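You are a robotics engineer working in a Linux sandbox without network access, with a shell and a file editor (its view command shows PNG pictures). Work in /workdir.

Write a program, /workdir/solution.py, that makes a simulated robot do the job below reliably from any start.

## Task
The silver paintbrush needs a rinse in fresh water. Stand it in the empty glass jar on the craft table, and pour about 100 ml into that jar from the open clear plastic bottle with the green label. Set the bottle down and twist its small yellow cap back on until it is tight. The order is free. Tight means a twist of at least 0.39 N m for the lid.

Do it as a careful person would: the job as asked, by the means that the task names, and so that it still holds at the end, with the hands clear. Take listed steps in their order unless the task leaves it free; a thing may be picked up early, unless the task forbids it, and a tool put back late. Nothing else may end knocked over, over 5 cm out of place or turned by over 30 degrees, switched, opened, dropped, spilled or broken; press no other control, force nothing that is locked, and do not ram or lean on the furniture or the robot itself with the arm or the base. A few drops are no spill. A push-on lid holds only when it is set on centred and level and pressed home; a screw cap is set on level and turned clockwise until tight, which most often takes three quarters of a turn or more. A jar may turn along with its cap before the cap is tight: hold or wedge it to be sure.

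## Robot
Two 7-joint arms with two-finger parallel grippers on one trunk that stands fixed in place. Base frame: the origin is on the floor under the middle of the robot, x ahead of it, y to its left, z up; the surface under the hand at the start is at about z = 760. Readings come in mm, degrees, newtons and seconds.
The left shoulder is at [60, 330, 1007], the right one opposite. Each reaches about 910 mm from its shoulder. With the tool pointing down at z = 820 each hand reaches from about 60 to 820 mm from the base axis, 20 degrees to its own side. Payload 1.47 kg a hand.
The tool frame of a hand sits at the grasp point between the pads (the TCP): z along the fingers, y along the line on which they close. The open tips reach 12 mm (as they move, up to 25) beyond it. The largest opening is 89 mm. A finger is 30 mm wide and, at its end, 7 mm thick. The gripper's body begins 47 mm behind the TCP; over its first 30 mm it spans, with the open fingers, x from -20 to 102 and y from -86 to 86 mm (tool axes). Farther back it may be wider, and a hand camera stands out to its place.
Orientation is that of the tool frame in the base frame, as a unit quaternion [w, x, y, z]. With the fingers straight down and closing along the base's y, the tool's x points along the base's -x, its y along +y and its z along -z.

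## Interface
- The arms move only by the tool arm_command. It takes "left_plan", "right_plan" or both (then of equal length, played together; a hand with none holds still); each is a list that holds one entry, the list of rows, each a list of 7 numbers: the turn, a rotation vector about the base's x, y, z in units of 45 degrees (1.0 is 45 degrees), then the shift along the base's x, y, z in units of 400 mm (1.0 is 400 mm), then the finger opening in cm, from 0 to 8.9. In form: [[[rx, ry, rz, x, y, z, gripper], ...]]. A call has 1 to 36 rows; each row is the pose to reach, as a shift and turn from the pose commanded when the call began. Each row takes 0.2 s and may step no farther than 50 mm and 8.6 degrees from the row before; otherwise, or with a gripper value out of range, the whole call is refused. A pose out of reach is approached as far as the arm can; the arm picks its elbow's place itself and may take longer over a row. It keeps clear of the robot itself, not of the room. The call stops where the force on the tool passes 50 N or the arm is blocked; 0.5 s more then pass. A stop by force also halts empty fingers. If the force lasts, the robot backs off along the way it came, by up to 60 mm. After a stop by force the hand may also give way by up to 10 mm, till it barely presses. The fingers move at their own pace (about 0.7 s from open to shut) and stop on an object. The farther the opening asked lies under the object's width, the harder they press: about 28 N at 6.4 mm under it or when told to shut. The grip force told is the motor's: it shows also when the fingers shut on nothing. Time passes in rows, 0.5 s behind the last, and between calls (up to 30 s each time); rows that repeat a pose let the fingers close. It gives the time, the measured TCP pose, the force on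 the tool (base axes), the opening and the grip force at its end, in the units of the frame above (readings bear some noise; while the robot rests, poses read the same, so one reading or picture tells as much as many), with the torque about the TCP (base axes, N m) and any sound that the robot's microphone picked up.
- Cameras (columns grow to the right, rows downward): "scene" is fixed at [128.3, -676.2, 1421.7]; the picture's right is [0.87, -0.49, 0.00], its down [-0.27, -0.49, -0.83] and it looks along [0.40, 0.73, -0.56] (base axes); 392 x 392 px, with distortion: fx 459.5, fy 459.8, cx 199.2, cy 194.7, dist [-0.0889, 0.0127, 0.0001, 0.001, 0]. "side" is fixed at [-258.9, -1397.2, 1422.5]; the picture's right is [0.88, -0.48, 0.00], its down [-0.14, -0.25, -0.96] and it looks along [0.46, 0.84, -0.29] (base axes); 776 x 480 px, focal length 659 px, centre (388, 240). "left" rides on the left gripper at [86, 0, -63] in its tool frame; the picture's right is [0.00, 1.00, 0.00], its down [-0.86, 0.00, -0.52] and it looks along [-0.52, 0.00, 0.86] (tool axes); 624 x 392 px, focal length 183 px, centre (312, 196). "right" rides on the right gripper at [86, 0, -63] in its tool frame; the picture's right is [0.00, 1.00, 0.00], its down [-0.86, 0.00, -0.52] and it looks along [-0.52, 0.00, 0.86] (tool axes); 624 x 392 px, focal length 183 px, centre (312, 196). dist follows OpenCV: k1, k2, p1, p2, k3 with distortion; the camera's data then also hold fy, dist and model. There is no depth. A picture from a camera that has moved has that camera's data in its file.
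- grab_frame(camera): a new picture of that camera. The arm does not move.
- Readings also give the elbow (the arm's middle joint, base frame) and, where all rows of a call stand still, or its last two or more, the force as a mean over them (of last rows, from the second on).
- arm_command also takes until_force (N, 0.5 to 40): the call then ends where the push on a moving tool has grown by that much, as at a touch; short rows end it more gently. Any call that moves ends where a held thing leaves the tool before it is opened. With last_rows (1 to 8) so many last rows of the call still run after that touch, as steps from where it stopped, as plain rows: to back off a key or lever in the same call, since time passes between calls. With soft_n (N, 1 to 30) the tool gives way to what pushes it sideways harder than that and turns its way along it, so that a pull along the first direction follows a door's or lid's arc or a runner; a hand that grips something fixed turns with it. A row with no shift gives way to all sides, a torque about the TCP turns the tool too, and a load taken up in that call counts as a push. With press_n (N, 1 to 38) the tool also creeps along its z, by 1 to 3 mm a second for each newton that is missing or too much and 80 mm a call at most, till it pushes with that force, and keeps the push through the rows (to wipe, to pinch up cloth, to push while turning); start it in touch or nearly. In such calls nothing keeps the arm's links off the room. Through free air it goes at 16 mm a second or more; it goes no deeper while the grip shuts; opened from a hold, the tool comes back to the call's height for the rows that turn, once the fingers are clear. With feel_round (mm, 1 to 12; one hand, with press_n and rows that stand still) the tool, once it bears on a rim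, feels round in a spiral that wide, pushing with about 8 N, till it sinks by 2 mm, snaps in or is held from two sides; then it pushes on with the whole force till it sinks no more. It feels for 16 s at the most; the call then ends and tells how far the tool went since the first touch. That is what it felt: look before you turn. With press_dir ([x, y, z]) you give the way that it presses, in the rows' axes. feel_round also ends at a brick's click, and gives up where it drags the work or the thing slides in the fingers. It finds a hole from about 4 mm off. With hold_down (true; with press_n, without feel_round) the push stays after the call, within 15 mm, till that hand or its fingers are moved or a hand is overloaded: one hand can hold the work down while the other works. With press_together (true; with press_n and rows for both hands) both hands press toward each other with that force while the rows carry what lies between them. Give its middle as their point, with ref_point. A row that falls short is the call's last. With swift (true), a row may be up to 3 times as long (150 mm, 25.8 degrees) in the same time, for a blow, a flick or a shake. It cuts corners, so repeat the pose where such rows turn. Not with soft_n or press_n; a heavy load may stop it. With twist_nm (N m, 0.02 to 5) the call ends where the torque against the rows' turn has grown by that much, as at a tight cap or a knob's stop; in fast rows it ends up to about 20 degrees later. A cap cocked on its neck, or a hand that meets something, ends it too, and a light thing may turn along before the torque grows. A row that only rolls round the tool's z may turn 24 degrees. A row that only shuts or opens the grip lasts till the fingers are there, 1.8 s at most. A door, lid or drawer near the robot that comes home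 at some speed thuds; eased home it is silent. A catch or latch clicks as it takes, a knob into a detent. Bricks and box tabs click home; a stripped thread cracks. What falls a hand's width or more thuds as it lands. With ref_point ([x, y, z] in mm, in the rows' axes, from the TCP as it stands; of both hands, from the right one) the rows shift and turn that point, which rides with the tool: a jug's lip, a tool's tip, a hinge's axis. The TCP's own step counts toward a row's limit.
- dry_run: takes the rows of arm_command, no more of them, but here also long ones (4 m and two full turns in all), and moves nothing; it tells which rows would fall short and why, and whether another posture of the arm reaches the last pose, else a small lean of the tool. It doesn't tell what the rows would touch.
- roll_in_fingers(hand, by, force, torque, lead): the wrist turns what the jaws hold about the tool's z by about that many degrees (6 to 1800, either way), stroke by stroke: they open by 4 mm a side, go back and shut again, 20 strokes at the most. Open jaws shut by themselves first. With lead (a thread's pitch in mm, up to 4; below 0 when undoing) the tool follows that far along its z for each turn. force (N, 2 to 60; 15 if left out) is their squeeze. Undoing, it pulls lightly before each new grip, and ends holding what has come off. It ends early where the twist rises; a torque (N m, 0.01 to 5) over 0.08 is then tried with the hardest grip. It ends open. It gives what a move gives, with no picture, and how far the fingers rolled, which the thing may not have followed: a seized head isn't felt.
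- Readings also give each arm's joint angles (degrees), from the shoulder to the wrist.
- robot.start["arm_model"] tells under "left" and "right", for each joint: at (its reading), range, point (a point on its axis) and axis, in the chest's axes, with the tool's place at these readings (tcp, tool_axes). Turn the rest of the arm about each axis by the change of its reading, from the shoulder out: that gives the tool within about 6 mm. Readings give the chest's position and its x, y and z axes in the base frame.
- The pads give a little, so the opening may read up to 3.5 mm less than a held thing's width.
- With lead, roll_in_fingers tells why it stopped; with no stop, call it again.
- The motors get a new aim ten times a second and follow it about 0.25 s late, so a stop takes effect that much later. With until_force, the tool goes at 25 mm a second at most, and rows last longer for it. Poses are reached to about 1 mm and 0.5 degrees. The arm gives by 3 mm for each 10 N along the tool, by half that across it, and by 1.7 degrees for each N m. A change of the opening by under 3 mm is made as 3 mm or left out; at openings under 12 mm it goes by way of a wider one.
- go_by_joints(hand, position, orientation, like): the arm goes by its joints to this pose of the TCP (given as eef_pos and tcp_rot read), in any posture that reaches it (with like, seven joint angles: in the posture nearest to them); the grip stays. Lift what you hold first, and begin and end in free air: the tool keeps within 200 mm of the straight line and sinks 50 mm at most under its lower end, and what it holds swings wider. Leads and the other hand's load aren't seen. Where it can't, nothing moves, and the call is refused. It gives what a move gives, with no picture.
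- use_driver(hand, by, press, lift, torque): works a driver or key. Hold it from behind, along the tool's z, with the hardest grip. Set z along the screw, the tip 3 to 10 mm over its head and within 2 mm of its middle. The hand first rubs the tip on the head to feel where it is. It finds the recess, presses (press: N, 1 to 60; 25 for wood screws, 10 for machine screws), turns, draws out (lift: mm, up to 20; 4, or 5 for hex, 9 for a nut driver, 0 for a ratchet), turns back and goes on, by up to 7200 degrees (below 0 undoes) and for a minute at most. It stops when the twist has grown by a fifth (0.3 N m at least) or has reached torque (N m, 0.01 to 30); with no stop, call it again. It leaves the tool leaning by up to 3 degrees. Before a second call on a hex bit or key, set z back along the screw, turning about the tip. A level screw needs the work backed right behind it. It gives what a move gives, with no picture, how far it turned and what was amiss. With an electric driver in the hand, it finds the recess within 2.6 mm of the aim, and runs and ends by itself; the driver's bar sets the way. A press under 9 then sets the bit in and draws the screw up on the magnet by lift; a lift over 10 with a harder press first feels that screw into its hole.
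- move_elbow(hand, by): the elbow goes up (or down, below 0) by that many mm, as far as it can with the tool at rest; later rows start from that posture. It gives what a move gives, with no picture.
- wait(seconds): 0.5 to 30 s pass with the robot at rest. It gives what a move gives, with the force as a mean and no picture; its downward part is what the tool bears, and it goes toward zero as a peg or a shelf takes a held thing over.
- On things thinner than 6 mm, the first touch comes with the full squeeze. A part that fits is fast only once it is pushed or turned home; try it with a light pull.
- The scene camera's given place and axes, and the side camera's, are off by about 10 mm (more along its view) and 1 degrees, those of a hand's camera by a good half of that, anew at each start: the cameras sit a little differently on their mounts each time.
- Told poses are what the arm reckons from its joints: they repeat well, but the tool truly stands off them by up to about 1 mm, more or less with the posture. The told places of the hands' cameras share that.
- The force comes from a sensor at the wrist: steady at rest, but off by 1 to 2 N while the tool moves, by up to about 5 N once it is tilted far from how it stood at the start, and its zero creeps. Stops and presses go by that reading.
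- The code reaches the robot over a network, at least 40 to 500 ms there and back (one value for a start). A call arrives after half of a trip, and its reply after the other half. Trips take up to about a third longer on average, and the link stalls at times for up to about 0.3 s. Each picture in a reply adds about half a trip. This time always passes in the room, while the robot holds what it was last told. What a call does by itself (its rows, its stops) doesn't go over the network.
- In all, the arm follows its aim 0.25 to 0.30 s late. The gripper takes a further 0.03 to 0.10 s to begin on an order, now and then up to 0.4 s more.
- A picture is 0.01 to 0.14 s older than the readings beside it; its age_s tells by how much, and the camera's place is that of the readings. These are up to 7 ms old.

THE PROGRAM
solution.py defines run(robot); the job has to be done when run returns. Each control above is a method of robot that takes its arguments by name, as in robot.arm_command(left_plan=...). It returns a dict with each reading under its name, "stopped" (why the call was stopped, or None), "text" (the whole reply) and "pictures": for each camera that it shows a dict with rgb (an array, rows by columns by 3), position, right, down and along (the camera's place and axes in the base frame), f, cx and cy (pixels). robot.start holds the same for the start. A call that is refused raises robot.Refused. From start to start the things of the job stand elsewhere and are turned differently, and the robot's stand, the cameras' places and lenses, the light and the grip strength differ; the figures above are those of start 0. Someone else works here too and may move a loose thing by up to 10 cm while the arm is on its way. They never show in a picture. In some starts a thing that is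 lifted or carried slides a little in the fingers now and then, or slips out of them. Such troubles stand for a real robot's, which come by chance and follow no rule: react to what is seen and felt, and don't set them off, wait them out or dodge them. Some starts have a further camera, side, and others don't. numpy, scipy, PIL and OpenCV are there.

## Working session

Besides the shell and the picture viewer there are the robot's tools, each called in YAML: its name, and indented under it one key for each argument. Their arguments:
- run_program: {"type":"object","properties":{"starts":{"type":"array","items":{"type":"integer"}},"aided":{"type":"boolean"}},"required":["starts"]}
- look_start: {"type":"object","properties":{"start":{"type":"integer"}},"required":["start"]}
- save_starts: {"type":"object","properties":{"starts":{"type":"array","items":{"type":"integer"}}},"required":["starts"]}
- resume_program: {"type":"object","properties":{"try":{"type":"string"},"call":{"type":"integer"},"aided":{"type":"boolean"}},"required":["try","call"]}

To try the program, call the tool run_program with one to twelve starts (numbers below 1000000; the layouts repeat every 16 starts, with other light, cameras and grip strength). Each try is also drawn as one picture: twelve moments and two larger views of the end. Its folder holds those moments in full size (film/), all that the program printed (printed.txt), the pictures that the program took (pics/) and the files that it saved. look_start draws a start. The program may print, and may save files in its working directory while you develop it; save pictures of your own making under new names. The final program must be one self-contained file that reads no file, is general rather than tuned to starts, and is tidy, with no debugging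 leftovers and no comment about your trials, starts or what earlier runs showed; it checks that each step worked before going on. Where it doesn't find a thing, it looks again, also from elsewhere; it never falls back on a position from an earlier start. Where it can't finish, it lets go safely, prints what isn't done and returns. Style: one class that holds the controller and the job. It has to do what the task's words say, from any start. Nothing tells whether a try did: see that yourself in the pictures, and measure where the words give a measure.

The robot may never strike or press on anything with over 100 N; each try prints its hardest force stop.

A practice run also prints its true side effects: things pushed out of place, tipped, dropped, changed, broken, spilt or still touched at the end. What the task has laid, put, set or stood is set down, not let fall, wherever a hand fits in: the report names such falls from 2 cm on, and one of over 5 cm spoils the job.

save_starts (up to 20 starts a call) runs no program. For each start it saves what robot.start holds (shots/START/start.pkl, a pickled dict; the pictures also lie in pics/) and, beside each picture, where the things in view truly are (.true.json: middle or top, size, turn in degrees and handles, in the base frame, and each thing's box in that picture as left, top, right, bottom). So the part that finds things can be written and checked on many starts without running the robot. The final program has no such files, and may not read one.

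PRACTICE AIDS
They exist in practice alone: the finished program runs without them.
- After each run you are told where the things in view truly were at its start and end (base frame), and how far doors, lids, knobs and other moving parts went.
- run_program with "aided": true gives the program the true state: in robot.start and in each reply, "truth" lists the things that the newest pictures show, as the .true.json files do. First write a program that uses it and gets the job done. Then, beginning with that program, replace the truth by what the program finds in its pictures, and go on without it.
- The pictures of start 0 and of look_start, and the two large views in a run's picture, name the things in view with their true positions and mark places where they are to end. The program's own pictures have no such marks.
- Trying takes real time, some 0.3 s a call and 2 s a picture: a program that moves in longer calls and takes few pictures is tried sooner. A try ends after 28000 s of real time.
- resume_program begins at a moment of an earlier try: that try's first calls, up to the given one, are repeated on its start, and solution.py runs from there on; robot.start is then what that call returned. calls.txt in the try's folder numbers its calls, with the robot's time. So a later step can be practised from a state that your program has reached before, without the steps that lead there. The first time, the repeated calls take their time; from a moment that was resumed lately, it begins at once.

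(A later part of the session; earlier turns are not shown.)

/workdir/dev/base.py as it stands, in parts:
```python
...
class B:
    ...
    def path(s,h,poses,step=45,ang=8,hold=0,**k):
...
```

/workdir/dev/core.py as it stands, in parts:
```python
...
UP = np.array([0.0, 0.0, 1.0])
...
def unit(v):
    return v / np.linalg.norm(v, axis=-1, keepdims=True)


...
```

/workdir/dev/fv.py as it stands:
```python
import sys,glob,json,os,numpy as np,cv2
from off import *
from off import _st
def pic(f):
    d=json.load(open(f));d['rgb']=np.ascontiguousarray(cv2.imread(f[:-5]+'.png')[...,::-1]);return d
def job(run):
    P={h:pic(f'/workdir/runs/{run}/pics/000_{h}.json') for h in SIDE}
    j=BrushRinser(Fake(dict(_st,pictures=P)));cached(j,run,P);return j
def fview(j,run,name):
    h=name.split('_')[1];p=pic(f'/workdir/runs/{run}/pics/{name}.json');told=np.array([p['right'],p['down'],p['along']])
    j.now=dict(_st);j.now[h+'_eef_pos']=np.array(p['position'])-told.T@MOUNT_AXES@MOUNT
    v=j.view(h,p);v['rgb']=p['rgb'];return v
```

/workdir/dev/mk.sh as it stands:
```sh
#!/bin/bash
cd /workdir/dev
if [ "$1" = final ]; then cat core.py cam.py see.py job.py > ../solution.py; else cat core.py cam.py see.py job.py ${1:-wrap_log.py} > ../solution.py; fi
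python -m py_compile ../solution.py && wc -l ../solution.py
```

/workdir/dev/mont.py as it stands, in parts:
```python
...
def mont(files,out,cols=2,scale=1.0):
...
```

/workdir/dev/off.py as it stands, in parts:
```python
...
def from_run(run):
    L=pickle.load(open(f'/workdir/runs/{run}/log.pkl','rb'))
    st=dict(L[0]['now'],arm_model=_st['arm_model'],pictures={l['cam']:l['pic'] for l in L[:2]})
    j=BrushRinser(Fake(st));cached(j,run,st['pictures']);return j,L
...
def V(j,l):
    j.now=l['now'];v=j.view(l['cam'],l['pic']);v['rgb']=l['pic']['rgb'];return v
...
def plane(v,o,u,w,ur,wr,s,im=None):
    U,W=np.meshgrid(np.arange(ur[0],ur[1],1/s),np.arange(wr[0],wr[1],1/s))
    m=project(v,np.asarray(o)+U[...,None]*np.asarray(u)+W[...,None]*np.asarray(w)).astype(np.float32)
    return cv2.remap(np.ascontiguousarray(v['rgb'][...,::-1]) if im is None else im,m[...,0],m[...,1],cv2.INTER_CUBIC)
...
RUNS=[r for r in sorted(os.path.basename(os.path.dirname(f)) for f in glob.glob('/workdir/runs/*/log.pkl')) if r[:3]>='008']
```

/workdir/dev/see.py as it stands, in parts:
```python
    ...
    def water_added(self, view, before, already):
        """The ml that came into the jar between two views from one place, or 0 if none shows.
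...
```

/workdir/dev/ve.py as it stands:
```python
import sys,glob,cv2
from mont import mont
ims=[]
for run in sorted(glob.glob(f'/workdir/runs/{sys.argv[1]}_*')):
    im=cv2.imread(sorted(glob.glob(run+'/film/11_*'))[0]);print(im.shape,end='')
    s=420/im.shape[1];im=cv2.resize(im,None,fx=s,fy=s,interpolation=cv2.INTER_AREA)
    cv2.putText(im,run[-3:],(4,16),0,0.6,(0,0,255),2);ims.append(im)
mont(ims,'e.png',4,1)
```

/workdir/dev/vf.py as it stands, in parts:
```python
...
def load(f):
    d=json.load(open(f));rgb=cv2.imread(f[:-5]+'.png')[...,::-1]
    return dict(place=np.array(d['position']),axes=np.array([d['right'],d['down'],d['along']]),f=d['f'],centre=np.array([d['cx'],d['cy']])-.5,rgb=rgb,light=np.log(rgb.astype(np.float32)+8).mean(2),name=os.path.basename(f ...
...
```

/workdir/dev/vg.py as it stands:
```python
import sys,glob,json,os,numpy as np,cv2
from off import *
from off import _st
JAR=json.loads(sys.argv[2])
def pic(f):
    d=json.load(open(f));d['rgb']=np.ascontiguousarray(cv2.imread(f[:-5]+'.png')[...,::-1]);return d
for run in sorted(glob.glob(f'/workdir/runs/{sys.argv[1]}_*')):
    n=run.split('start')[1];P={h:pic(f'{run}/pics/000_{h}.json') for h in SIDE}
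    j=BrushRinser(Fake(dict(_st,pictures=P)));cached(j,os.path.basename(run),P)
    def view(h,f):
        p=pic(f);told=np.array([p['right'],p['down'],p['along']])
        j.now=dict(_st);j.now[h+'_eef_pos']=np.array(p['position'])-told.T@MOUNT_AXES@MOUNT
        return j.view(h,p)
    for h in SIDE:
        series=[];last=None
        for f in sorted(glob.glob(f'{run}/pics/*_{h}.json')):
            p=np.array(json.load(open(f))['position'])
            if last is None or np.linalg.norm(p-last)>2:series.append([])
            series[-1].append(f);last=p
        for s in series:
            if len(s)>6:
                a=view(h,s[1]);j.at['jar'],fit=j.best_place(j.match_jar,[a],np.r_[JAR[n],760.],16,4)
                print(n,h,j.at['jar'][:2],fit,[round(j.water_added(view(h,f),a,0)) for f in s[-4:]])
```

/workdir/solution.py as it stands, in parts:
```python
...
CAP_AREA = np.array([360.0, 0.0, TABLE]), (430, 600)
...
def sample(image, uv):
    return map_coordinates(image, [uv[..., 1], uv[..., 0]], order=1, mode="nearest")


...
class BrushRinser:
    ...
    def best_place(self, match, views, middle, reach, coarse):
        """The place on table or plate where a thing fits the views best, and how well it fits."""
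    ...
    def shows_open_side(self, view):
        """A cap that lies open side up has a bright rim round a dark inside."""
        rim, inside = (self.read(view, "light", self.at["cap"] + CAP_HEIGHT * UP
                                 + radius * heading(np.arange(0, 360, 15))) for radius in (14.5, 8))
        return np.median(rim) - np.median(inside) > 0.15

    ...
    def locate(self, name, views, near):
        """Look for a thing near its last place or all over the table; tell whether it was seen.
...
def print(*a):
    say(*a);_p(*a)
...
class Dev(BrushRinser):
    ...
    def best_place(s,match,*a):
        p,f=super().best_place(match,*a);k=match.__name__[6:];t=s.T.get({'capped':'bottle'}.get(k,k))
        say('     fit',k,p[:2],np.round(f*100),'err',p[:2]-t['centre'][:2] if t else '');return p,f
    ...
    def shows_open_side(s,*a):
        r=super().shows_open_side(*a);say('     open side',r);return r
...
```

View /workdir/runs/043_start451/film.png

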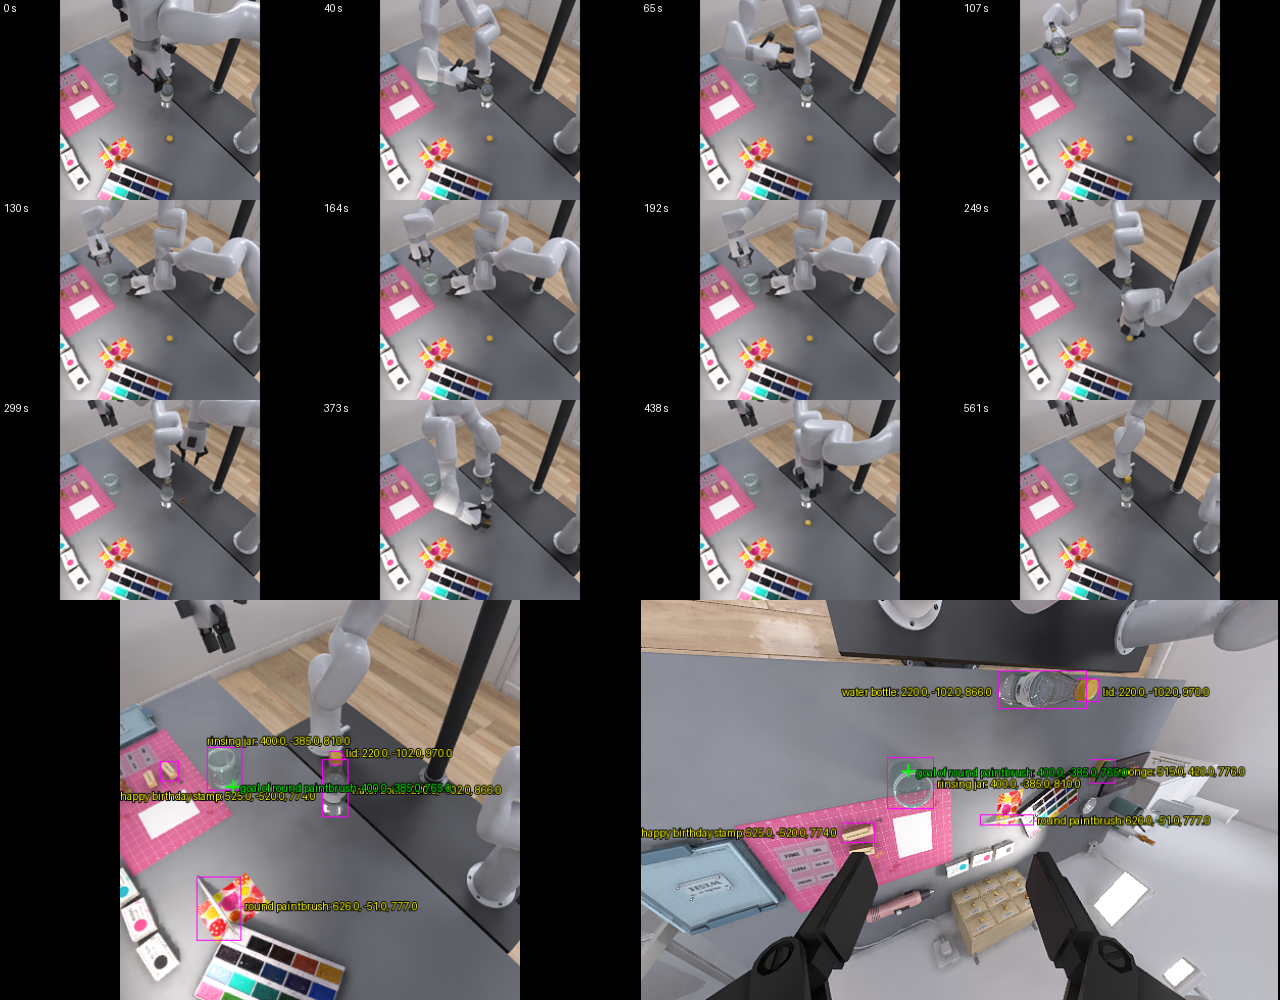

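```bash
cd /workdir/dev; cat > pl4.py <<'E'
from off import *
j,L=from_run('043_start451')
for k in (2,4,8,9):
    v=V(j,L[k]);j.at={};ok=j.locate('cap',[v],False)
    print(k,v['place'].round(),ok,j.at.get('cap'),j.best_place(j.match_cap,[v],*CAP_AREA,6)[1],ok and j.shows_open_side(v))
# no false cap in views of the plate and floor from earlier tries
import random;random.seed(1);worst=[]
for run in random.sample([r for r in RUNS if r[:3]>='030' and r[:3]!='043'],24):
    j,L=from_run(run)
    for l in L:
        if 'survey' in l['tag'] or l['tag']=='confirm<take':
            v=V(j,l)
            if v['place'][2]<1050:continue
            p,f=j.best_place(j.match_cap,[v],np.array([50.,0,740]),(120,600),6);worst.append((round(float(f[0]),2),run,p.round()))
worst.sort(key=lambda w:-w[0]);print(len(worst),worst[:6])
E
time timeout 500 python pl4.py; ./mk.sh final; awk 'length>110' ../solution.py | wc -l; diff bak42/solution_final.py ../solution.py; grep -n "TABLE_MIDDLE\|TABLE_REACH" ../solution.py; python -m pyflakes ../solution.py 2>&1 | head
```

```text
2 [  21. -121. 1095.] True [131.2 -63.6 740. ] [0.47] True
4 [  23. -121. 1096.] True [131.2 -64.  740. ] [0.46] True
8 [ 383.  105. 1135.] False None [0.24] False
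9 [  41.  -95. 1131.] True [298.8  -2.8 760. ] [0.54] False
188 [(0.26, '034_start291', array([ -41., -151.,  740.])), (0.25, '036_start403', array([ -48., -126.,  740.])), (0.24, '035_start302', array([ 150., -331.,  740.])), (0.24, '034_start243', array([ 21., -43., 740.])), (0.23, '034_start243', array([ -50., -170.,  740.])), (0.22, '034_start243', array([ 22., -42., 740.]))]
1337 ../solution.py
0
20c20
< TABLE = 760.0
---
> TABLE, PLATE, PLATE_EDGE = 760.0, 740.0, 165.0
42c42,45
< TABLE_MIDDLE, TABLE_REACH = np.array([480.0, 0.0, TABLE]), (310, 600)
---
> 
> # Where to search, as middle and reach, and from where. The cap may also roll onto the arms' base plate.
> TABLE_AREA = np.array([480.0, 0.0, TABLE]), (310, 600)
> CAP_AREA = np.array([360.0, 0.0, TABLE]), (430, 600)
43a47
> CAP_LOOKOUTS = np.r_[LOOKOUTS, [(130, 100), (130, -100)]]
719c723
<         """The place on the table where a thing fits the views best, and how well it fits."""
---
>         """The place on table or plate where a thing fits the views best, and how well it fits."""
722a727
>             places[:, 2] = np.where(places[:, 0] < PLATE_EDGE, PLATE, TABLE)
887c892
<         middle, reach = (self.at[name], 125) if near else (TABLE_MIDDLE, TABLE_REACH)
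---
>         middle, reach = (self.at[name], 125) if near else CAP_AREA if name == "cap" else TABLE_AREA
906,909c911,913
<         last = self.at.get(name, TABLE_MIDDLE)
<         remote = np.linalg.norm(LOOKOUTS - last[:2], axis=1)
<         remote += self.dice.uniform(0, 150 * self.variety, len(LOOKOUTS))
<         spots = LOOKOUTS[remote.argsort()]
---
>         spots = CAP_LOOKOUTS if name == "cap" else LOOKOUTS
>         remote = np.linalg.norm(spots - self.at.get(name, TABLE_AREA[0])[:2], axis=1)
>         spots = spots[np.argsort(remote + self.dice.uniform(0, 150 * self.variety, len(spots)))]
python3.13: No module named pyflakes
real	0m34.184s
user	0m32.810s
sys	0m0.871s
```

run_program:
  starts: [463,464,465,466,467,468,469,470,471,472,473,474]

```text
start 463: the program ran to its end; ended at 469 s after 192 calls; force stops 0; side effects: none; picture: runs/044_start463/film.png
truly, at the start (base frame, mm): round paintbrush middle [626.0, 48.0, 777.0], turned 90.0 degrees; rinse jar top [327.0, 72.0, 765.0], turned -132.0 degrees; water bottle middle [540.0, -38.0, 866.0], turned 27.0 degrees; rinsing jar middle [327.0, 72.0, 810.0], turned -132.0 degrees; lid middle [350.0, 170.0, 766.0], turned -90.0 degrees; rust paint pan middle [544.0, 280.0, 774.0], turned -60.0 degrees; sepia paint pan middle [571.0, 233.0, 774.0], turned -60.0 degrees; ochre paint pan middle [517.0, 328.0, 773.0], turned -60.0 degrees; black paint pan middle [598.0, 185.0, 774.0], turned -60.0 degrees; violet paint pan middle [581.0, 301.0, 774.0], turned -60.0 degrees; white paint pan middle [626.0, 137.0, 774.0], turned -60.0 degrees; navy paint pan middle [608.0, 253.0, 774.0], turned -60.0 degrees; balloon card middle [596.0, 62.0, 760.0], turned -90.0 degrees
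truly, at the end (base frame, mm): round paintbrush middle [308.0, 59.0, 852.0], turned 40.0 degrees; rinse jar top [327.0, 72.0, 765.0], turned -132.0 degrees; water bottle middle [540.0, -36.0, 866.0], turned 18.0 degrees; rinsing jar middle [327.0, 72.0, 810.0], turned -132.0 degrees; happy birthday stamp middle [525.0, -420.0, 774.0], turned -86.0 degrees; sponge middle [515.0, 520.0, 776.0]; ochre paint pan middle [517.0, 328.0, 773.0], turned -60.0 degrees

start 464: the program ran to its end; ended at 373 s after 202 calls; force stops 0; side effects: none; picture: runs/044_start464/film.png
truly, at the start (base frame, mm): round paintbrush middle [626.0, -52.0, 777.0], turned 90.0 degrees; rinse jar top [324.0, -156.0, 765.0], turned -31.0 degrees; water bottle middle [421.0, -47.0, 866.0], turned -77.0 degrees; rinsing jar middle [324.0, -156.0, 810.0], turned -31.0 degrees; lid middle [350.0, 70.0, 766.0], turned -90.0 degrees; ochre paint pan middle [517.0, 228.0, 773.0], turned -60.0 degrees; rust paint pan middle [544.0, 180.0, 774.0], turned -60.0 degrees; sepia paint pan middle [571.0, 133.0, 774.0], turned -60.0 degrees; cobalt paint pan middle [554.0, 249.0, 773.0], turned -60.0 degrees; violet paint pan middle [581.0, 201.0, 774.0], turned -60.0 degrees
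truly, at the end (base frame, mm): round paintbrush middle [340.0, -173.0, 852.0], turned 140.0 degrees; rinse jar top [324.0, -156.0, 765.0], turned -31.0 degrees; water bottle middle [420.0, -48.0, 866.0], turned -76.0 degrees; rinsing jar middle [324.0, -156.0, 810.0], turned -31.0 degrees; lid middle [420.0, -48.0, 970.0], turned 6.0 degrees; sponge middle [515.0, 420.0, 776.0]; happy birthday stamp middle [525.0, -520.0, 774.0], turned -86.0 degrees

start 465: the program ran to its end; ended at 507 s after 228 calls; force stops 0; side effects: none; picture: runs/044_start465/film.png
truly, at the start (base frame, mm): round paintbrush middle [676.0, -2.0, 777.0], turned 90.0 degrees; rinse jar top [341.0, -227.0, 765.0], turned -159.0 degrees; water bottle middle [497.0, -54.0, 866.0], turned -122.0 degrees; rinsing jar middle [341.0, -227.0, 810.0], turned -159.0 degrees; lid middle [400.0, 120.0, 766.0], turned -90.0 degrees
truly, at the end (base frame, mm): round paintbrush middle [353.0, -247.0, 851.0], turned 122.0 degrees; rinse jar top [341.0, -227.0, 765.0], turned -159.0 degrees; water bottle middle [497.0, -59.0, 866.0], turned -134.0 degrees; rinsing jar middle [341.0, -227.0, 810.0], turned -159.0 degrees; lid middle [497.0, -59.0, 970.0], turned 5.0 degrees

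start 466: the program ran to its end; ended at 370 s after 194 calls; force stops 0; side effects: none; picture: runs/044_start466/film.png
truly, at the start (base frame, mm): round paintbrush middle [626.0, -2.0, 777.0], turned 90.0 degrees; rinse jar top [322.0, -28.0, 765.0], turned 83.0 degrees; water bottle middle [332.0, 218.0, 866.0], turned -143.0 degrees; rinsing jar middle [322.0, -28.0, 810.0], turned 83.0 degrees; lid middle [350.0, 120.0, 766.0], turned -90.0 degrees
truly, at the end (base frame, mm): round paintbrush middle [344.0, -35.0, 851.0], turned 162.0 degrees; rinse jar top [322.0, -28.0, 765.0], turned 83.0 degrees; water bottle middle [332.0, 220.0, 866.0], turned -148.0 degrees; rinsing jar middle [322.0, -28.0, 810.0], turned 83.0 degrees; lid middle [332.0, 220.0, 970.0], turned 43.0 degrees; sponge middle [515.0, 470.0, 776.0]; happy birthday stamp middle [525.0, -470.0, 774.0], turned -86.0 degrees

start 467: the program ran to its end; ended at 445 s after 213 calls; force stops 0; side effects: none; picture: runs/044_start467/film.png
truly, at the start (base frame, mm): round paintbrush middle [626.0, -52.0, 777.0], turned 90.0 degrees; rinse jar top [400.0, -385.0, 765.0], turned 172.0 degrees; water bottle middle [221.0, -104.0, 866.0], turned -107.0 degrees; rinsing jar middle [400.0, -385.0, 810.0], turned 172.0 degrees; lid middle [350.0, 70.0, 766.0], turned -90.0 degrees; sepia paint pan middle [571.0, 133.0, 774.0], turned -60.0 degrees; happy birthday stamp middle [525.0, -520.0, 774.0], turned -86.0 degrees; black paint pan middle [598.0, 85.0, 774.0], turned -60.0 degrees; rust paint pan middle [544.0, 180.0, 774.0], turned -60.0 degrees; balloon card middle [596.0, -38.0, 760.0], turned -90.0 degrees; white paint pan middle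 [626.0, 37.0, 774.0], turned -60.0 degrees
truly, at the end (base frame, mm): round paintbrush middle [402.0, -408.0, 852.0], turned 101.0 degrees; rinse jar top [400.0, -385.0, 765.0], turned 172.0 degrees; water bottle middle [221.0, -103.0, 866.0], turned -76.0 degrees; rinsing jar middle [400.0, -385.0, 810.0], turned 172.0 degrees; lid middle [221.0, -103.0, 970.0], turned 1.0 degrees; sponge middle [515.0, 420.0, 776.0]; happy birthday stamp middle [525.0, -520.0, 774.0], turned -86.0 degrees

start 468: the program ran to its end; ended at 452 s after 192 calls; force stops 0; side effects: none; picture: runs/044_start468/film.png
truly, at the start (base frame, mm): round paintbrush middle [676.0, -52.0, 777.0], turned 90.0 degrees; rinse jar top [306.0, -317.0, 765.0], turned 71.0 degrees; water bottle middle [379.0, -12.0, 866.0], turned -51.0 degrees; rinsing jar middle [306.0, -317.0, 810.0], turned 71.0 degrees; lid middle [400.0, 70.0, 766.0], turned -90.0 degrees; ochre paint pan middle [567.0, 228.0, 773.0], turned -60.0 degrees; rust paint pan middle [594.0, 180.0, 774.0], turned -60.0 degrees; sepia paint pan middle [621.0, 133.0, 774.0], turned -60.0 degrees; blank card middle [645.0, -385.0, 762.0], turned -92.0 degrees; black paint pan middle [648.0, 85.0, 774.0], turned -60.0 degrees; cobalt paint pan middle [604.0, 249.0, 773.0], turned -60.0 degrees
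truly, at the end (base frame, mm): round paintbrush middle [285.0, -326.0, 852.0], turned 19.0 degrees; rinse jar top [307.0, -317.0, 765.0], turned 71.0 degrees; water bottle middle [379.0, -13.0, 866.0], turned -49.0 degrees; rinsing jar middle [307.0, -317.0, 810.0], turned 71.0 degrees; lid middle [379.0, -13.0, 970.0], turned 2.0 degrees

start 469: the program ran to its end; ended at 491 s after 278 calls; force stops 0; side effects: none; picture: runs/044_start469/film.png
truly, at the start (base frame, mm): round paintbrush middle [626.0, -51.0, 777.0], turned 90.0 degrees; rinse jar top [357.0, -420.0, 765.0], turned -53.0 degrees; water bottle middle [231.0, 78.0, 866.0], turned -74.0 degrees; rinsing jar middle [357.0, -420.0, 810.0], turned -53.0 degrees; lid middle [350.0, 70.0, 766.0], turned -90.0 degrees; sepia paint pan middle [571.0, 133.0, 774.0], turned -60.0 degrees; black paint pan middle [598.0, 85.0, 774.0], turned -60.0 degrees; rust paint pan middle [544.0, 180.0, 774.0], turned -60.0 degrees
truly, at the end (base frame, mm): round paintbrush middle [313.0, -360.0, 852.0], turned 102.0 degrees; rinse jar top [311.0, -336.0, 765.0], turned -53.0 degrees; water bottle middle [224.0, 83.0, 866.0], turned -60.0 degrees; rinsing jar middle [311.0, -336.0, 810.0], turned -53.0 degrees; lid middle [224.0, 83.0, 970.0], turned 10.0 degrees; sponge middle [515.0, 420.0, 776.0]; happy birthday stamp middle [525.0, -520.0, 774.0], turned -86.0 degrees

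start 470: the program ran to its end; ended at 506 s after 281 calls; force stops 0; side effects: none; picture: runs/044_start470/film.png
truly, at the start (base frame, mm): round paintbrush middle [626.0, -51.0, 777.0], turned 90.0 degrees; rinse jar top [264.0, -340.0, 765.0], turned 90.0 degrees; water bottle middle [263.0, 13.0, 866.0], turned -48.0 degrees; rinsing jar middle [264.0, -340.0, 810.0], turned 90.0 degrees; lid middle [350.0, 70.0, 766.0], turned -90.0 degrees
truly, at the end (base frame, mm): round paintbrush middle [264.0, -222.0, 852.0], turned -62.0 degrees; rinse jar top [277.0, -242.0, 765.0], turned 91.0 degrees; water bottle middle [259.0, 17.0, 866.0], turned -39.0 degrees; rinsing jar middle [277.0, -242.0, 810.0], turned 91.0 degrees; sponge middle [515.0, 420.0, 776.0]; lid middle [259.0, 17.0, 970.0], turned 4.0 degrees; happy birthday stamp middle [525.0, -520.0, 774.0], turned -86.0 degrees

start 471: the program ran to its end; ended at 418 s after 186 calls; force stops 0; side effects: none; picture: runs/044_start471/film.png
truly, at the start (base frame, mm): round paintbrush middle [676.0, -2.0, 777.0], turned 90.0 degrees; rinse jar top [350.0, -198.0, 765.0], turned 133.0 degrees; water bottle middle [424.0, -17.0, 866.0], turned 94.0 degrees; rinsing jar middle [350.0, -198.0, 810.0], turned 133.0 degrees; lid middle [400.0, 120.0, 766.0], turned -90.0 degrees; rust paint pan middle [594.0, 230.0, 774.0], turned -60.0 degrees; ochre paint pan middle [567.0, 278.0, 773.0], turned -60.0 degrees; sepia paint pan middle [621.0, 183.0, 774.0], turned -60.0 degrees; black paint pan middle [648.0, 135.0, 774.0], turned -60.0 degrees; violet paint pan middle [631.0, 251.0, 774.0], turned -60.0 degrees; cobalt paint pan middle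 [604.0, 299.0, 773.0], turned -60.0 degrees; navy paint pan middle [658.0, 203.0, 774.0], turned -60.0 degrees
truly, at the end (base frame, mm): round paintbrush middle [344.0, -178.0, 852.0], turned -81.0 degrees; rinse jar top [350.0, -201.0, 765.0], turned 133.0 degrees; water bottle middle [424.0, -18.0, 866.0], turned 95.0 degrees; rinsing jar middle [350.0, -201.0, 810.0], turned 133.0 degrees

start 472: the program ran to its end; ended at 546 s after 245 calls; force stops 0; side effects: none; picture: runs/044_start472/film.png
truly, at the start (base frame, mm): round paintbrush middle [626.0, 49.0, 777.0], turned 90.0 degrees; rinse jar top [359.0, -322.0, 765.0], turned 80.0 degrees; water bottle middle [396.0, 290.0, 866.0], turned -25.0 degrees; rinsing jar middle [359.0, -322.0, 810.0], turned 80.0 degrees; lid middle [350.0, 170.0, 766.0], turned -90.0 degrees; rust paint pan middle [544.0, 280.0, 774.0], turned -60.0 degrees; ochre paint pan middle [517.0, 328.0, 773.0], turned -60.0 degrees; sepia paint pan middle [571.0, 233.0, 774.0], turned -60.0 degrees; black paint pan middle [598.0, 185.0, 774.0], turned -60.0 degrees; violet paint pan middle [581.0, 301.0, 774.0], turned -60.0 degrees; cobalt paint pan middle [554.0, 349.0, 773.0], turned -60.0 degrees
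truly, at the end (base frame, mm): round paintbrush middle [253.0, -285.0, 852.0], turned 39.0 degrees; rinse jar top [273.0, -272.0, 765.0], turned 81.0 degrees; water bottle middle [395.0, 291.0, 866.0], turned -25.0 degrees; rinsing jar middle [273.0, -272.0, 810.0], turned 81.0 degrees; lid middle [395.0, 291.0, 970.0], turned 2.0 degrees; happy birthday stamp middle [525.0, -420.0, 774.0], turned -86.0 degrees; sponge middle [515.0, 520.0, 776.0]; ochre paint pan middle [517.0, 328.0, 773.0], turned -60.0 degrees

start 473: the program ran to its end; ended at 400 s after 225 calls; force stops 0; side effects: none; picture: runs/044_start473/film.png
truly, at the start (base frame, mm): round paintbrush middle [626.0, 48.0, 777.0], turned 90.0 degrees; rinse jar top [257.0, -64.0, 765.0], turned -158.0 degrees; water bottle middle [555.0, -40.0, 866.0], turned 97.0 degrees; rinsing jar middle [257.0, -64.0, 810.0], turned -158.0 degrees; lid middle [350.0, 170.0, 766.0], turned -90.0 degrees; sepia paint pan middle [571.0, 233.0, 774.0], turned -60.0 degrees; rust paint pan middle [544.0, 280.0, 774.0], turned -60.0 degrees; black paint pan middle [598.0, 185.0, 774.0], turned -60.0 degrees; ochre paint pan middle [517.0, 328.0, 773.0], turned -60.0 degrees; white paint pan middle [626.0, 137.0, 774.0], turned -60.0 degrees; balloon card middle [596.0, 62.0, 760.0], turned -90.0 degrees; navy paint pan middle [608.0, 253.0, 774.0], turned -60.0 degrees; violet paint pan middle [581.0, 301.0, 774.0], turned -60.0 degrees; indigo paint pan middle [635.0, 206.0, 774.0], turned -60.0 degrees; cobalt paint pan middle [554.0, 349.0, 773.0], turned -60.0 degrees
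truly, at the end (base frame, mm): round paintbrush middle [237.0, -76.0, 852.0], turned 41.0 degrees; rinse jar top [257.0, -64.0, 765.0], turned -158.0 degrees; water bottle middle [555.0, -41.0, 866.0], turned 98.0 degrees; rinsing jar middle [257.0, -64.0, 810.0], turned -158.0 degrees; happy birthday stamp middle [525.0, -420.0, 774.0], turned -86.0 degrees; sponge middle [515.0, 520.0, 776.0]; ochre paint pan middle [517.0, 328.0, 773.0], turned -60.0 degrees

start 474: the program ran to its end; ended at 467 s after 228 calls; force stops 0; side effects: none; picture: runs/044_start474/film.png
truly, at the start (base frame, mm): round paintbrush middle [626.0, 48.0, 777.0], turned 90.0 degrees; rinse jar top [367.0, -314.0, 765.0], turned 159.0 degrees; water bottle middle [241.0, -31.0, 866.0], turned 141.0 degrees; rinsing jar middle [367.0, -314.0, 810.0], turned 159.0 degrees; lid middle [350.0, 170.0, 766.0], turned -90.0 degrees; blank card middle [595.0, -285.0, 762.0], turned -92.0 degrees; happy birthday stamp middle [525.0, -420.0, 774.0], turned -86.0 degrees
truly, at the end (base frame, mm): round paintbrush middle [347.0, -326.0, 852.0], turned 20.0 degrees; rinse jar top [367.0, -314.0, 765.0], turned 159.0 degrees; water bottle middle [239.0, -31.0, 866.0], turned 137.0 degrees; rinsing jar middle [367.0, -314.0, 810.0], turned 159.0 degrees; happy birthday stamp middle [525.0, -420.0, 774.0], turned -86.0 degrees; lid middle [239.0, -31.0, 970.0], turned 2.0 degrees; sponge middle [515.0, 520.0, 776.0]; ochre paint pan middle [517.0, 328.0, 773.0], turned -60.0 degrees
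```

```bash
cd /workdir/dev; for n in $(seq 463 474); do echo "$n printed: [$(cat ../runs/044_start$n/printed.txt)] rolls $(grep -c roll_in ../runs/044_start$n/calls.txt)"; done; J='{"463":[327,72],"464":[324,-156],"465":[341,-227],"466":[322,-28],"467":[400,-385],"468":[306,-317],"469":[311,-336],"470":[277,-242],"471":[350,-200],"472":[273,-272],"473":[257,-64],"474":[367,-314]}'; python vg.py 044 "$J"; python vf.py 044 "$J"; cp m.png m1.png; python ve.py 044; echo; rm -f m.png; timeout 400 python vh.py 044; cmp ../solution.py ../runs/044_start463/solution.py && echo same-file
```

```text
463 printed: [] rolls 1
464 printed: [] rolls 1
465 printed: [] rolls 1
466 printed: [] rolls 1
467 printed: [] rolls 1
468 printed: [] rolls 1
469 printed: [] rolls 1
470 printed: [] rolls 1
471 printed: [] rolls 1
472 printed: [] rolls 1
473 printed: [] rolls 1
474 printed: [] rolls 1
463 left [323.8   70.13] [0.78] [84, 91, 100, 98]
464 right [ 319.87 -155.2 ] [0.73] [87, 90, 94, 94]
465 right [ 339.13 -226.2 ] [0.76] [0, 6, 0, 0]
466 right [318.27 -28.13] [0.73] [86, 85, 98, 97]
467 left [ 395.87 -386.47] [0.68] [86, 87, 97, 105]
468 right [ 305.07 -315.4 ] [0.77] [88, 95, 98, 102]
469 left [ 312.2  -340.53] [0.66] [91, 92, 106, 110]
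470 left [ 275.53 -242.93] [0.75] [87, 91, 96, 94]
471 right [ 348.13 -195.33] [0.77] [75, 86, 94, 105]
472 left [ 268.87 -273.07] [0.78] [82, 90, 97, 98]
473 right [254.6  -65.47] [0.71] [92, 91, 97, 95]
474 right [ 365.93 -310.13] [0.72] [10, 8, 124, 0]
(400, 640, 3)(400, 640, 3)(400, 640, 3)(400, 640, 3)(400, 640, 3)(400, 640, 3)(400, 640, 3)(400, 640, 3)(400, 640, 3)(400, 640, 3)(400, 640, 3)(400, 640, 3)
463 calls to pour 41 pour to twist 102 after twist 49 collar slid: []
464 calls to pour 36 pour to twist 117 after twist 49 collar slid: []
465 calls to pour 41 pour to twist 138 after twist 49 collar slid: []
466 calls to pour 36 pour to twist 109 after twist 49 collar slid: []
467 calls to pour 61 pour to twist 103 after twist 49 collar slid: []
468 calls to pour 36 pour to twist 107 after twist 49 collar slid: []
469 calls to pour 115 pour to twist 114 after twist 49 collar slid: []
470 calls to pour 115 pour to twist 117 after twist 49 collar slid: []
471 calls to pour 36 pour to twist 101 after twist 49 collar slid: []
472 calls to pour 88 pour to twist 108 after twist 49 collar slid: []
473 calls to pour 41 pour to twist 135 after twist 49 collar slid: []
474 calls to pour 36 pour to twist 143 after twist 49 collar slid: []
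same-file
```

View /workdir/dev/m1.png

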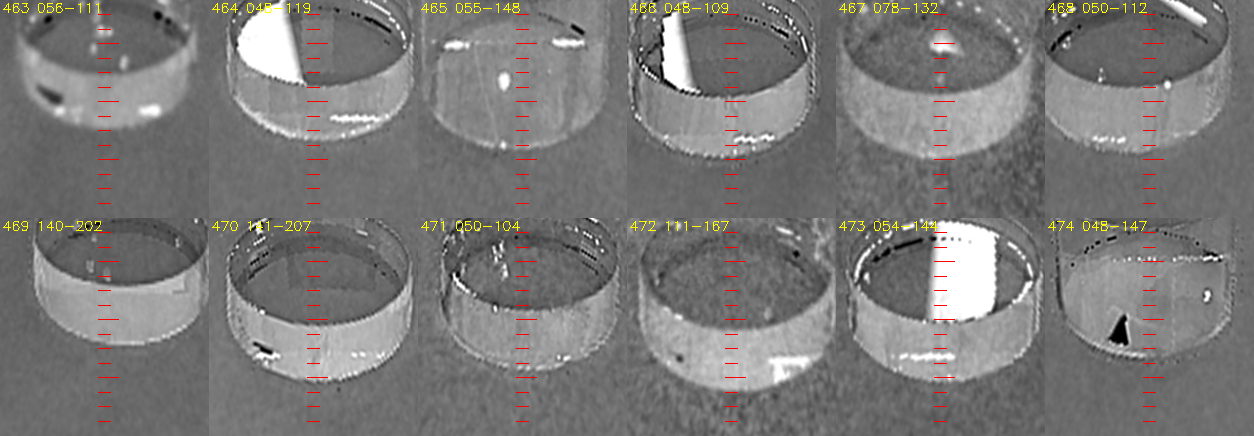

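View /workdir/dev/e.png

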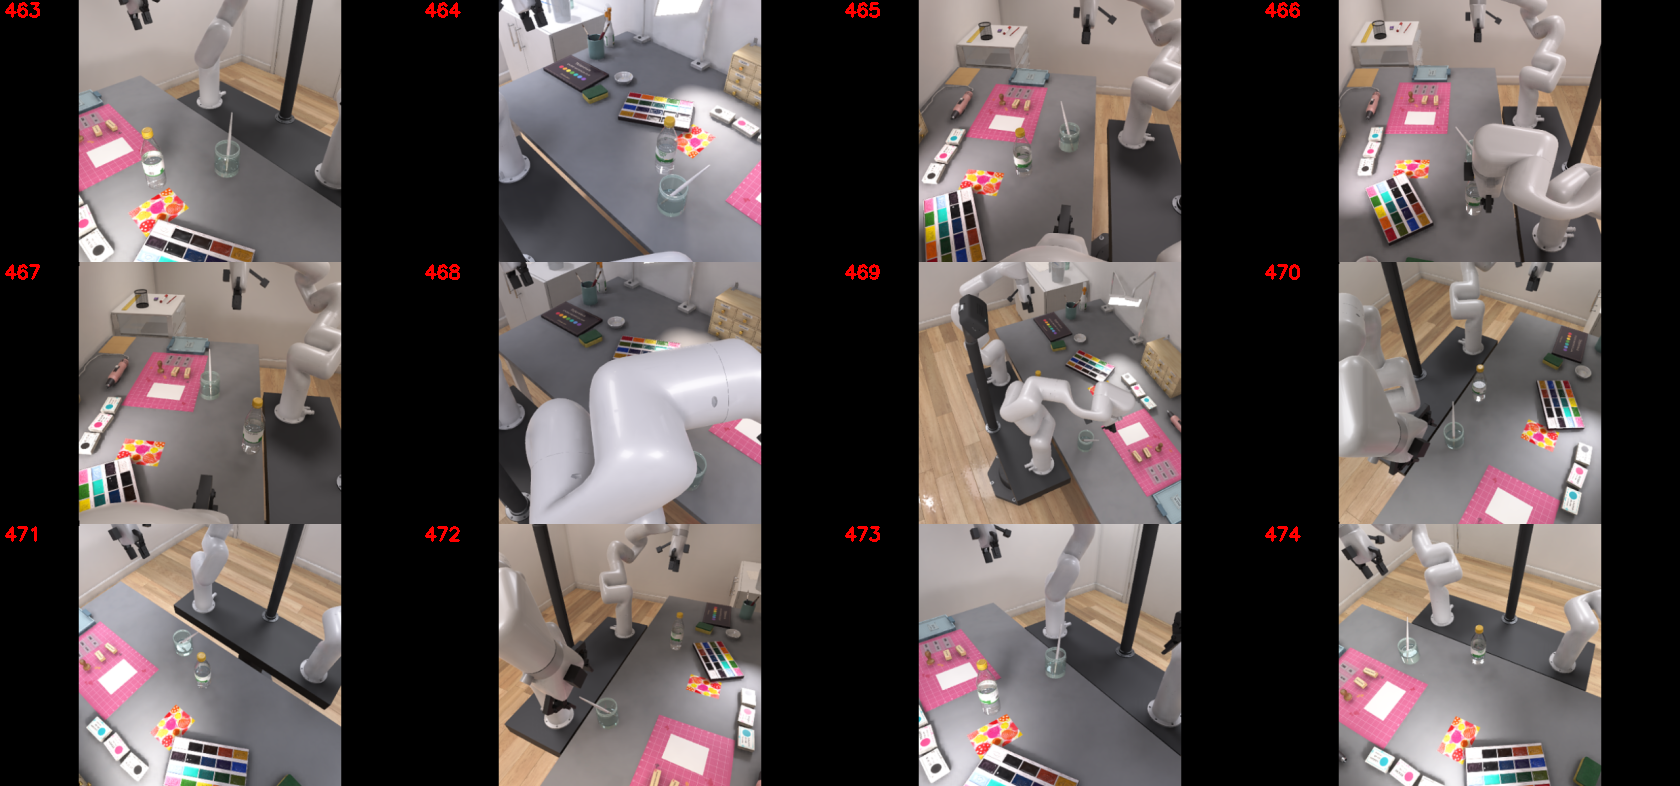

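```bash
cd /workdir/dev; cat > vk.py <<'E'
from fv import *
import sys
for n,jar in ((465,[341,-227]),(474,[367,-314]),(473,[257,-64])):
    run=f'044_start{n}';j=job(run)
    C=[l.split() for l in open(f'/workdir/runs/{run}/calls.txt')]
    print(n,'waits',[(c[0],c[1]) for c in C if c[3]=='wait'],'roll',[(c[0],c[1]) for c in C if c[3]=='roll_in_fingers'])
    series=[];last=None
    for f in sorted(glob.glob(f'/workdir/runs/{run}/pics/*_right.json')):
        p=np.array(json.load(open(f))['position'])
        if last is None or np.linalg.norm(p-last)>2:series.append([])
        series[-1].append(os.path.basename(f)[:-5]);last=p
    s=max(series,key=len);a=fview(j,run,s[1]);j.at['jar'],fit=j.best_place(j.match_jar,[a],np.r_[jar,760.],16,4)
    print(a['place'].round(),[(x[:3],round(j.water_added(fview(j,run,x),a,0))) for x in s])
E
python vk.py
```

```text
465 waits [('41', '96.0'), ('113', '187.4'), ('120', '207.0'), ('125', '223.0')] roll [('179', '377.1')]
[ 463. -344.  886.] [('041', 0), ('055', 0), ('057', 0), ('060', 0), ('062', 0), ('065', 0), ('067', 0), ('070', 0), ('072', 0), ('074', 0), ('077', 0), ('079', 0), ('082', 0), ('084', 22), ('086', 34), ('089', 47), ('091', 54), ('093', 58), ('095', 60), ('098', 72), ('100', 71), ('102', 76), ('104', 75), ('107', 72), ('109', 87), ('111', 71), ('113', 64), ('116', 60), ('118', 57), ('120', 50), ('122', 45), ('124', 40), ('127', 36), ('129', 12), ('131', 8), ('133', 0), ('140', 6), ('142', 0), ('148', 0)]
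474 waits [('36', '80.4'), ('112', '164.9'), ('125', '191.6')] roll [('179', '343.9')]
[ 430. -477.  886.] [('035', 0), ('048', 0), ('050', 0), ('053', 0), ('055', 0), ('058', 0), ('060', 0), ('063', 0), ('065', 0), ('068', 0), ('070', 0), ('072', 0), ('075', 0), ('077', 0), ('080', 36), ('082', 42), ('084', 55), ('086', 55), ('089', 61), ('091', 62), ('093', 65), ('095', 80), ('098', 85), ('100', 87), ('102', 87), ('104', 82), ('106', 85), ('109', 85), ('111', 78), ('113', 65), ('115', 76), ('118', 77), ('120', 80), ('122', 48), ('124', 48), ('126', 37), ('129', 26), ('131', 0), ('137', 84), ('140', 10), ('142', 8), ('144', 124), ('147', 0)]
473 waits [('41', '83.0')] roll [('176', '284.4')]
[416. -52. 881.] [('041', 0), ('054', 0), ('056', 0), ('059', 0), ('061', 0), ('063', 0), ('066', 0), ('068', 0), ('070', 0), ('073', 0), ('075', 0), ('077', 0), ('080', 0), ('082', 0), ('084', 12), ('087', 32), ('089', 38), ('091', 40), ('093', 50), ('095', 50), ('098', 60), ('100', 67), ('102', 71), ('104', 80), ('106', 78), ('109', 102), ('111', 88), ('113', 95), ('115', 96), ('118', 92), ('120', 91), ('122', 91), ('124', 90), ('126', 90), ('128', 90), ('131', 91), ('133', 92), ('135', 90), ('137', 92), ('139', 91), ('141', 97), ('144', 95)]
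```

```bash
cd /workdir/dev; cat > vl.py <<'E'
from fv import *
ims=[]
for n,jar,ks in ((465,[341,-227],('055','089','098','109','118','127','133','148')),(474,[367,-314],('048','084','095','104','115','124','131','147')),(473,[257,-64],('054','089','098','104','113','126','137','144'))):
    run=f'044_start{n}';j=job(run)
    a=fview(j,run,ks[0]+'_right');c,fit=j.best_place(j.match_jar,[a],np.r_[jar,760.],16,4)
    t=a['place']-c;right=unit(np.cross(UP,t));toward=unit(t*[1,1,0]);print(n,c,t)
    R=[];D=[]
    for k in ks:
        b=fview(j,run,k+'_right')
        d=cv2.cvtColor(np.clip(110+(b['light']-a['light']-np.median(b['light']-a['light']))*300,0,255).astype(np.uint8),8)
        for L,src in ((R,None),(D,d)):
            im=plane(b,c+39.5*toward,right,-UP,(-38,38),(-90,10),2.5,src)
            if src is None:im=cv2.convertScaleAbs(im,alpha=1.8,beta=-90)
            for z in range(0,81,5):
                y=int((90-z)*2.5);cv2.line(im,(0,y),(8 if z%20 else 18,y),(0,0,255),1)
            cv2.putText(im,f"{n} {k}",(22,12),0,0.45,(0,255,255),1);L.append(im)
    ims+=(R if n!=473 else [])+D
mont(ims,'m.png',8,1)
E
python vl.py
```

```text
465 [ 339.13 -226.2   760.  ] [ 123.5  -117.48  126.11]
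474 [ 365.93 -310.13  760.  ] [  63.73 -166.7   126.02]
473 [254.6  -65.47 760.  ] [161.7   13.87 120.64]
```

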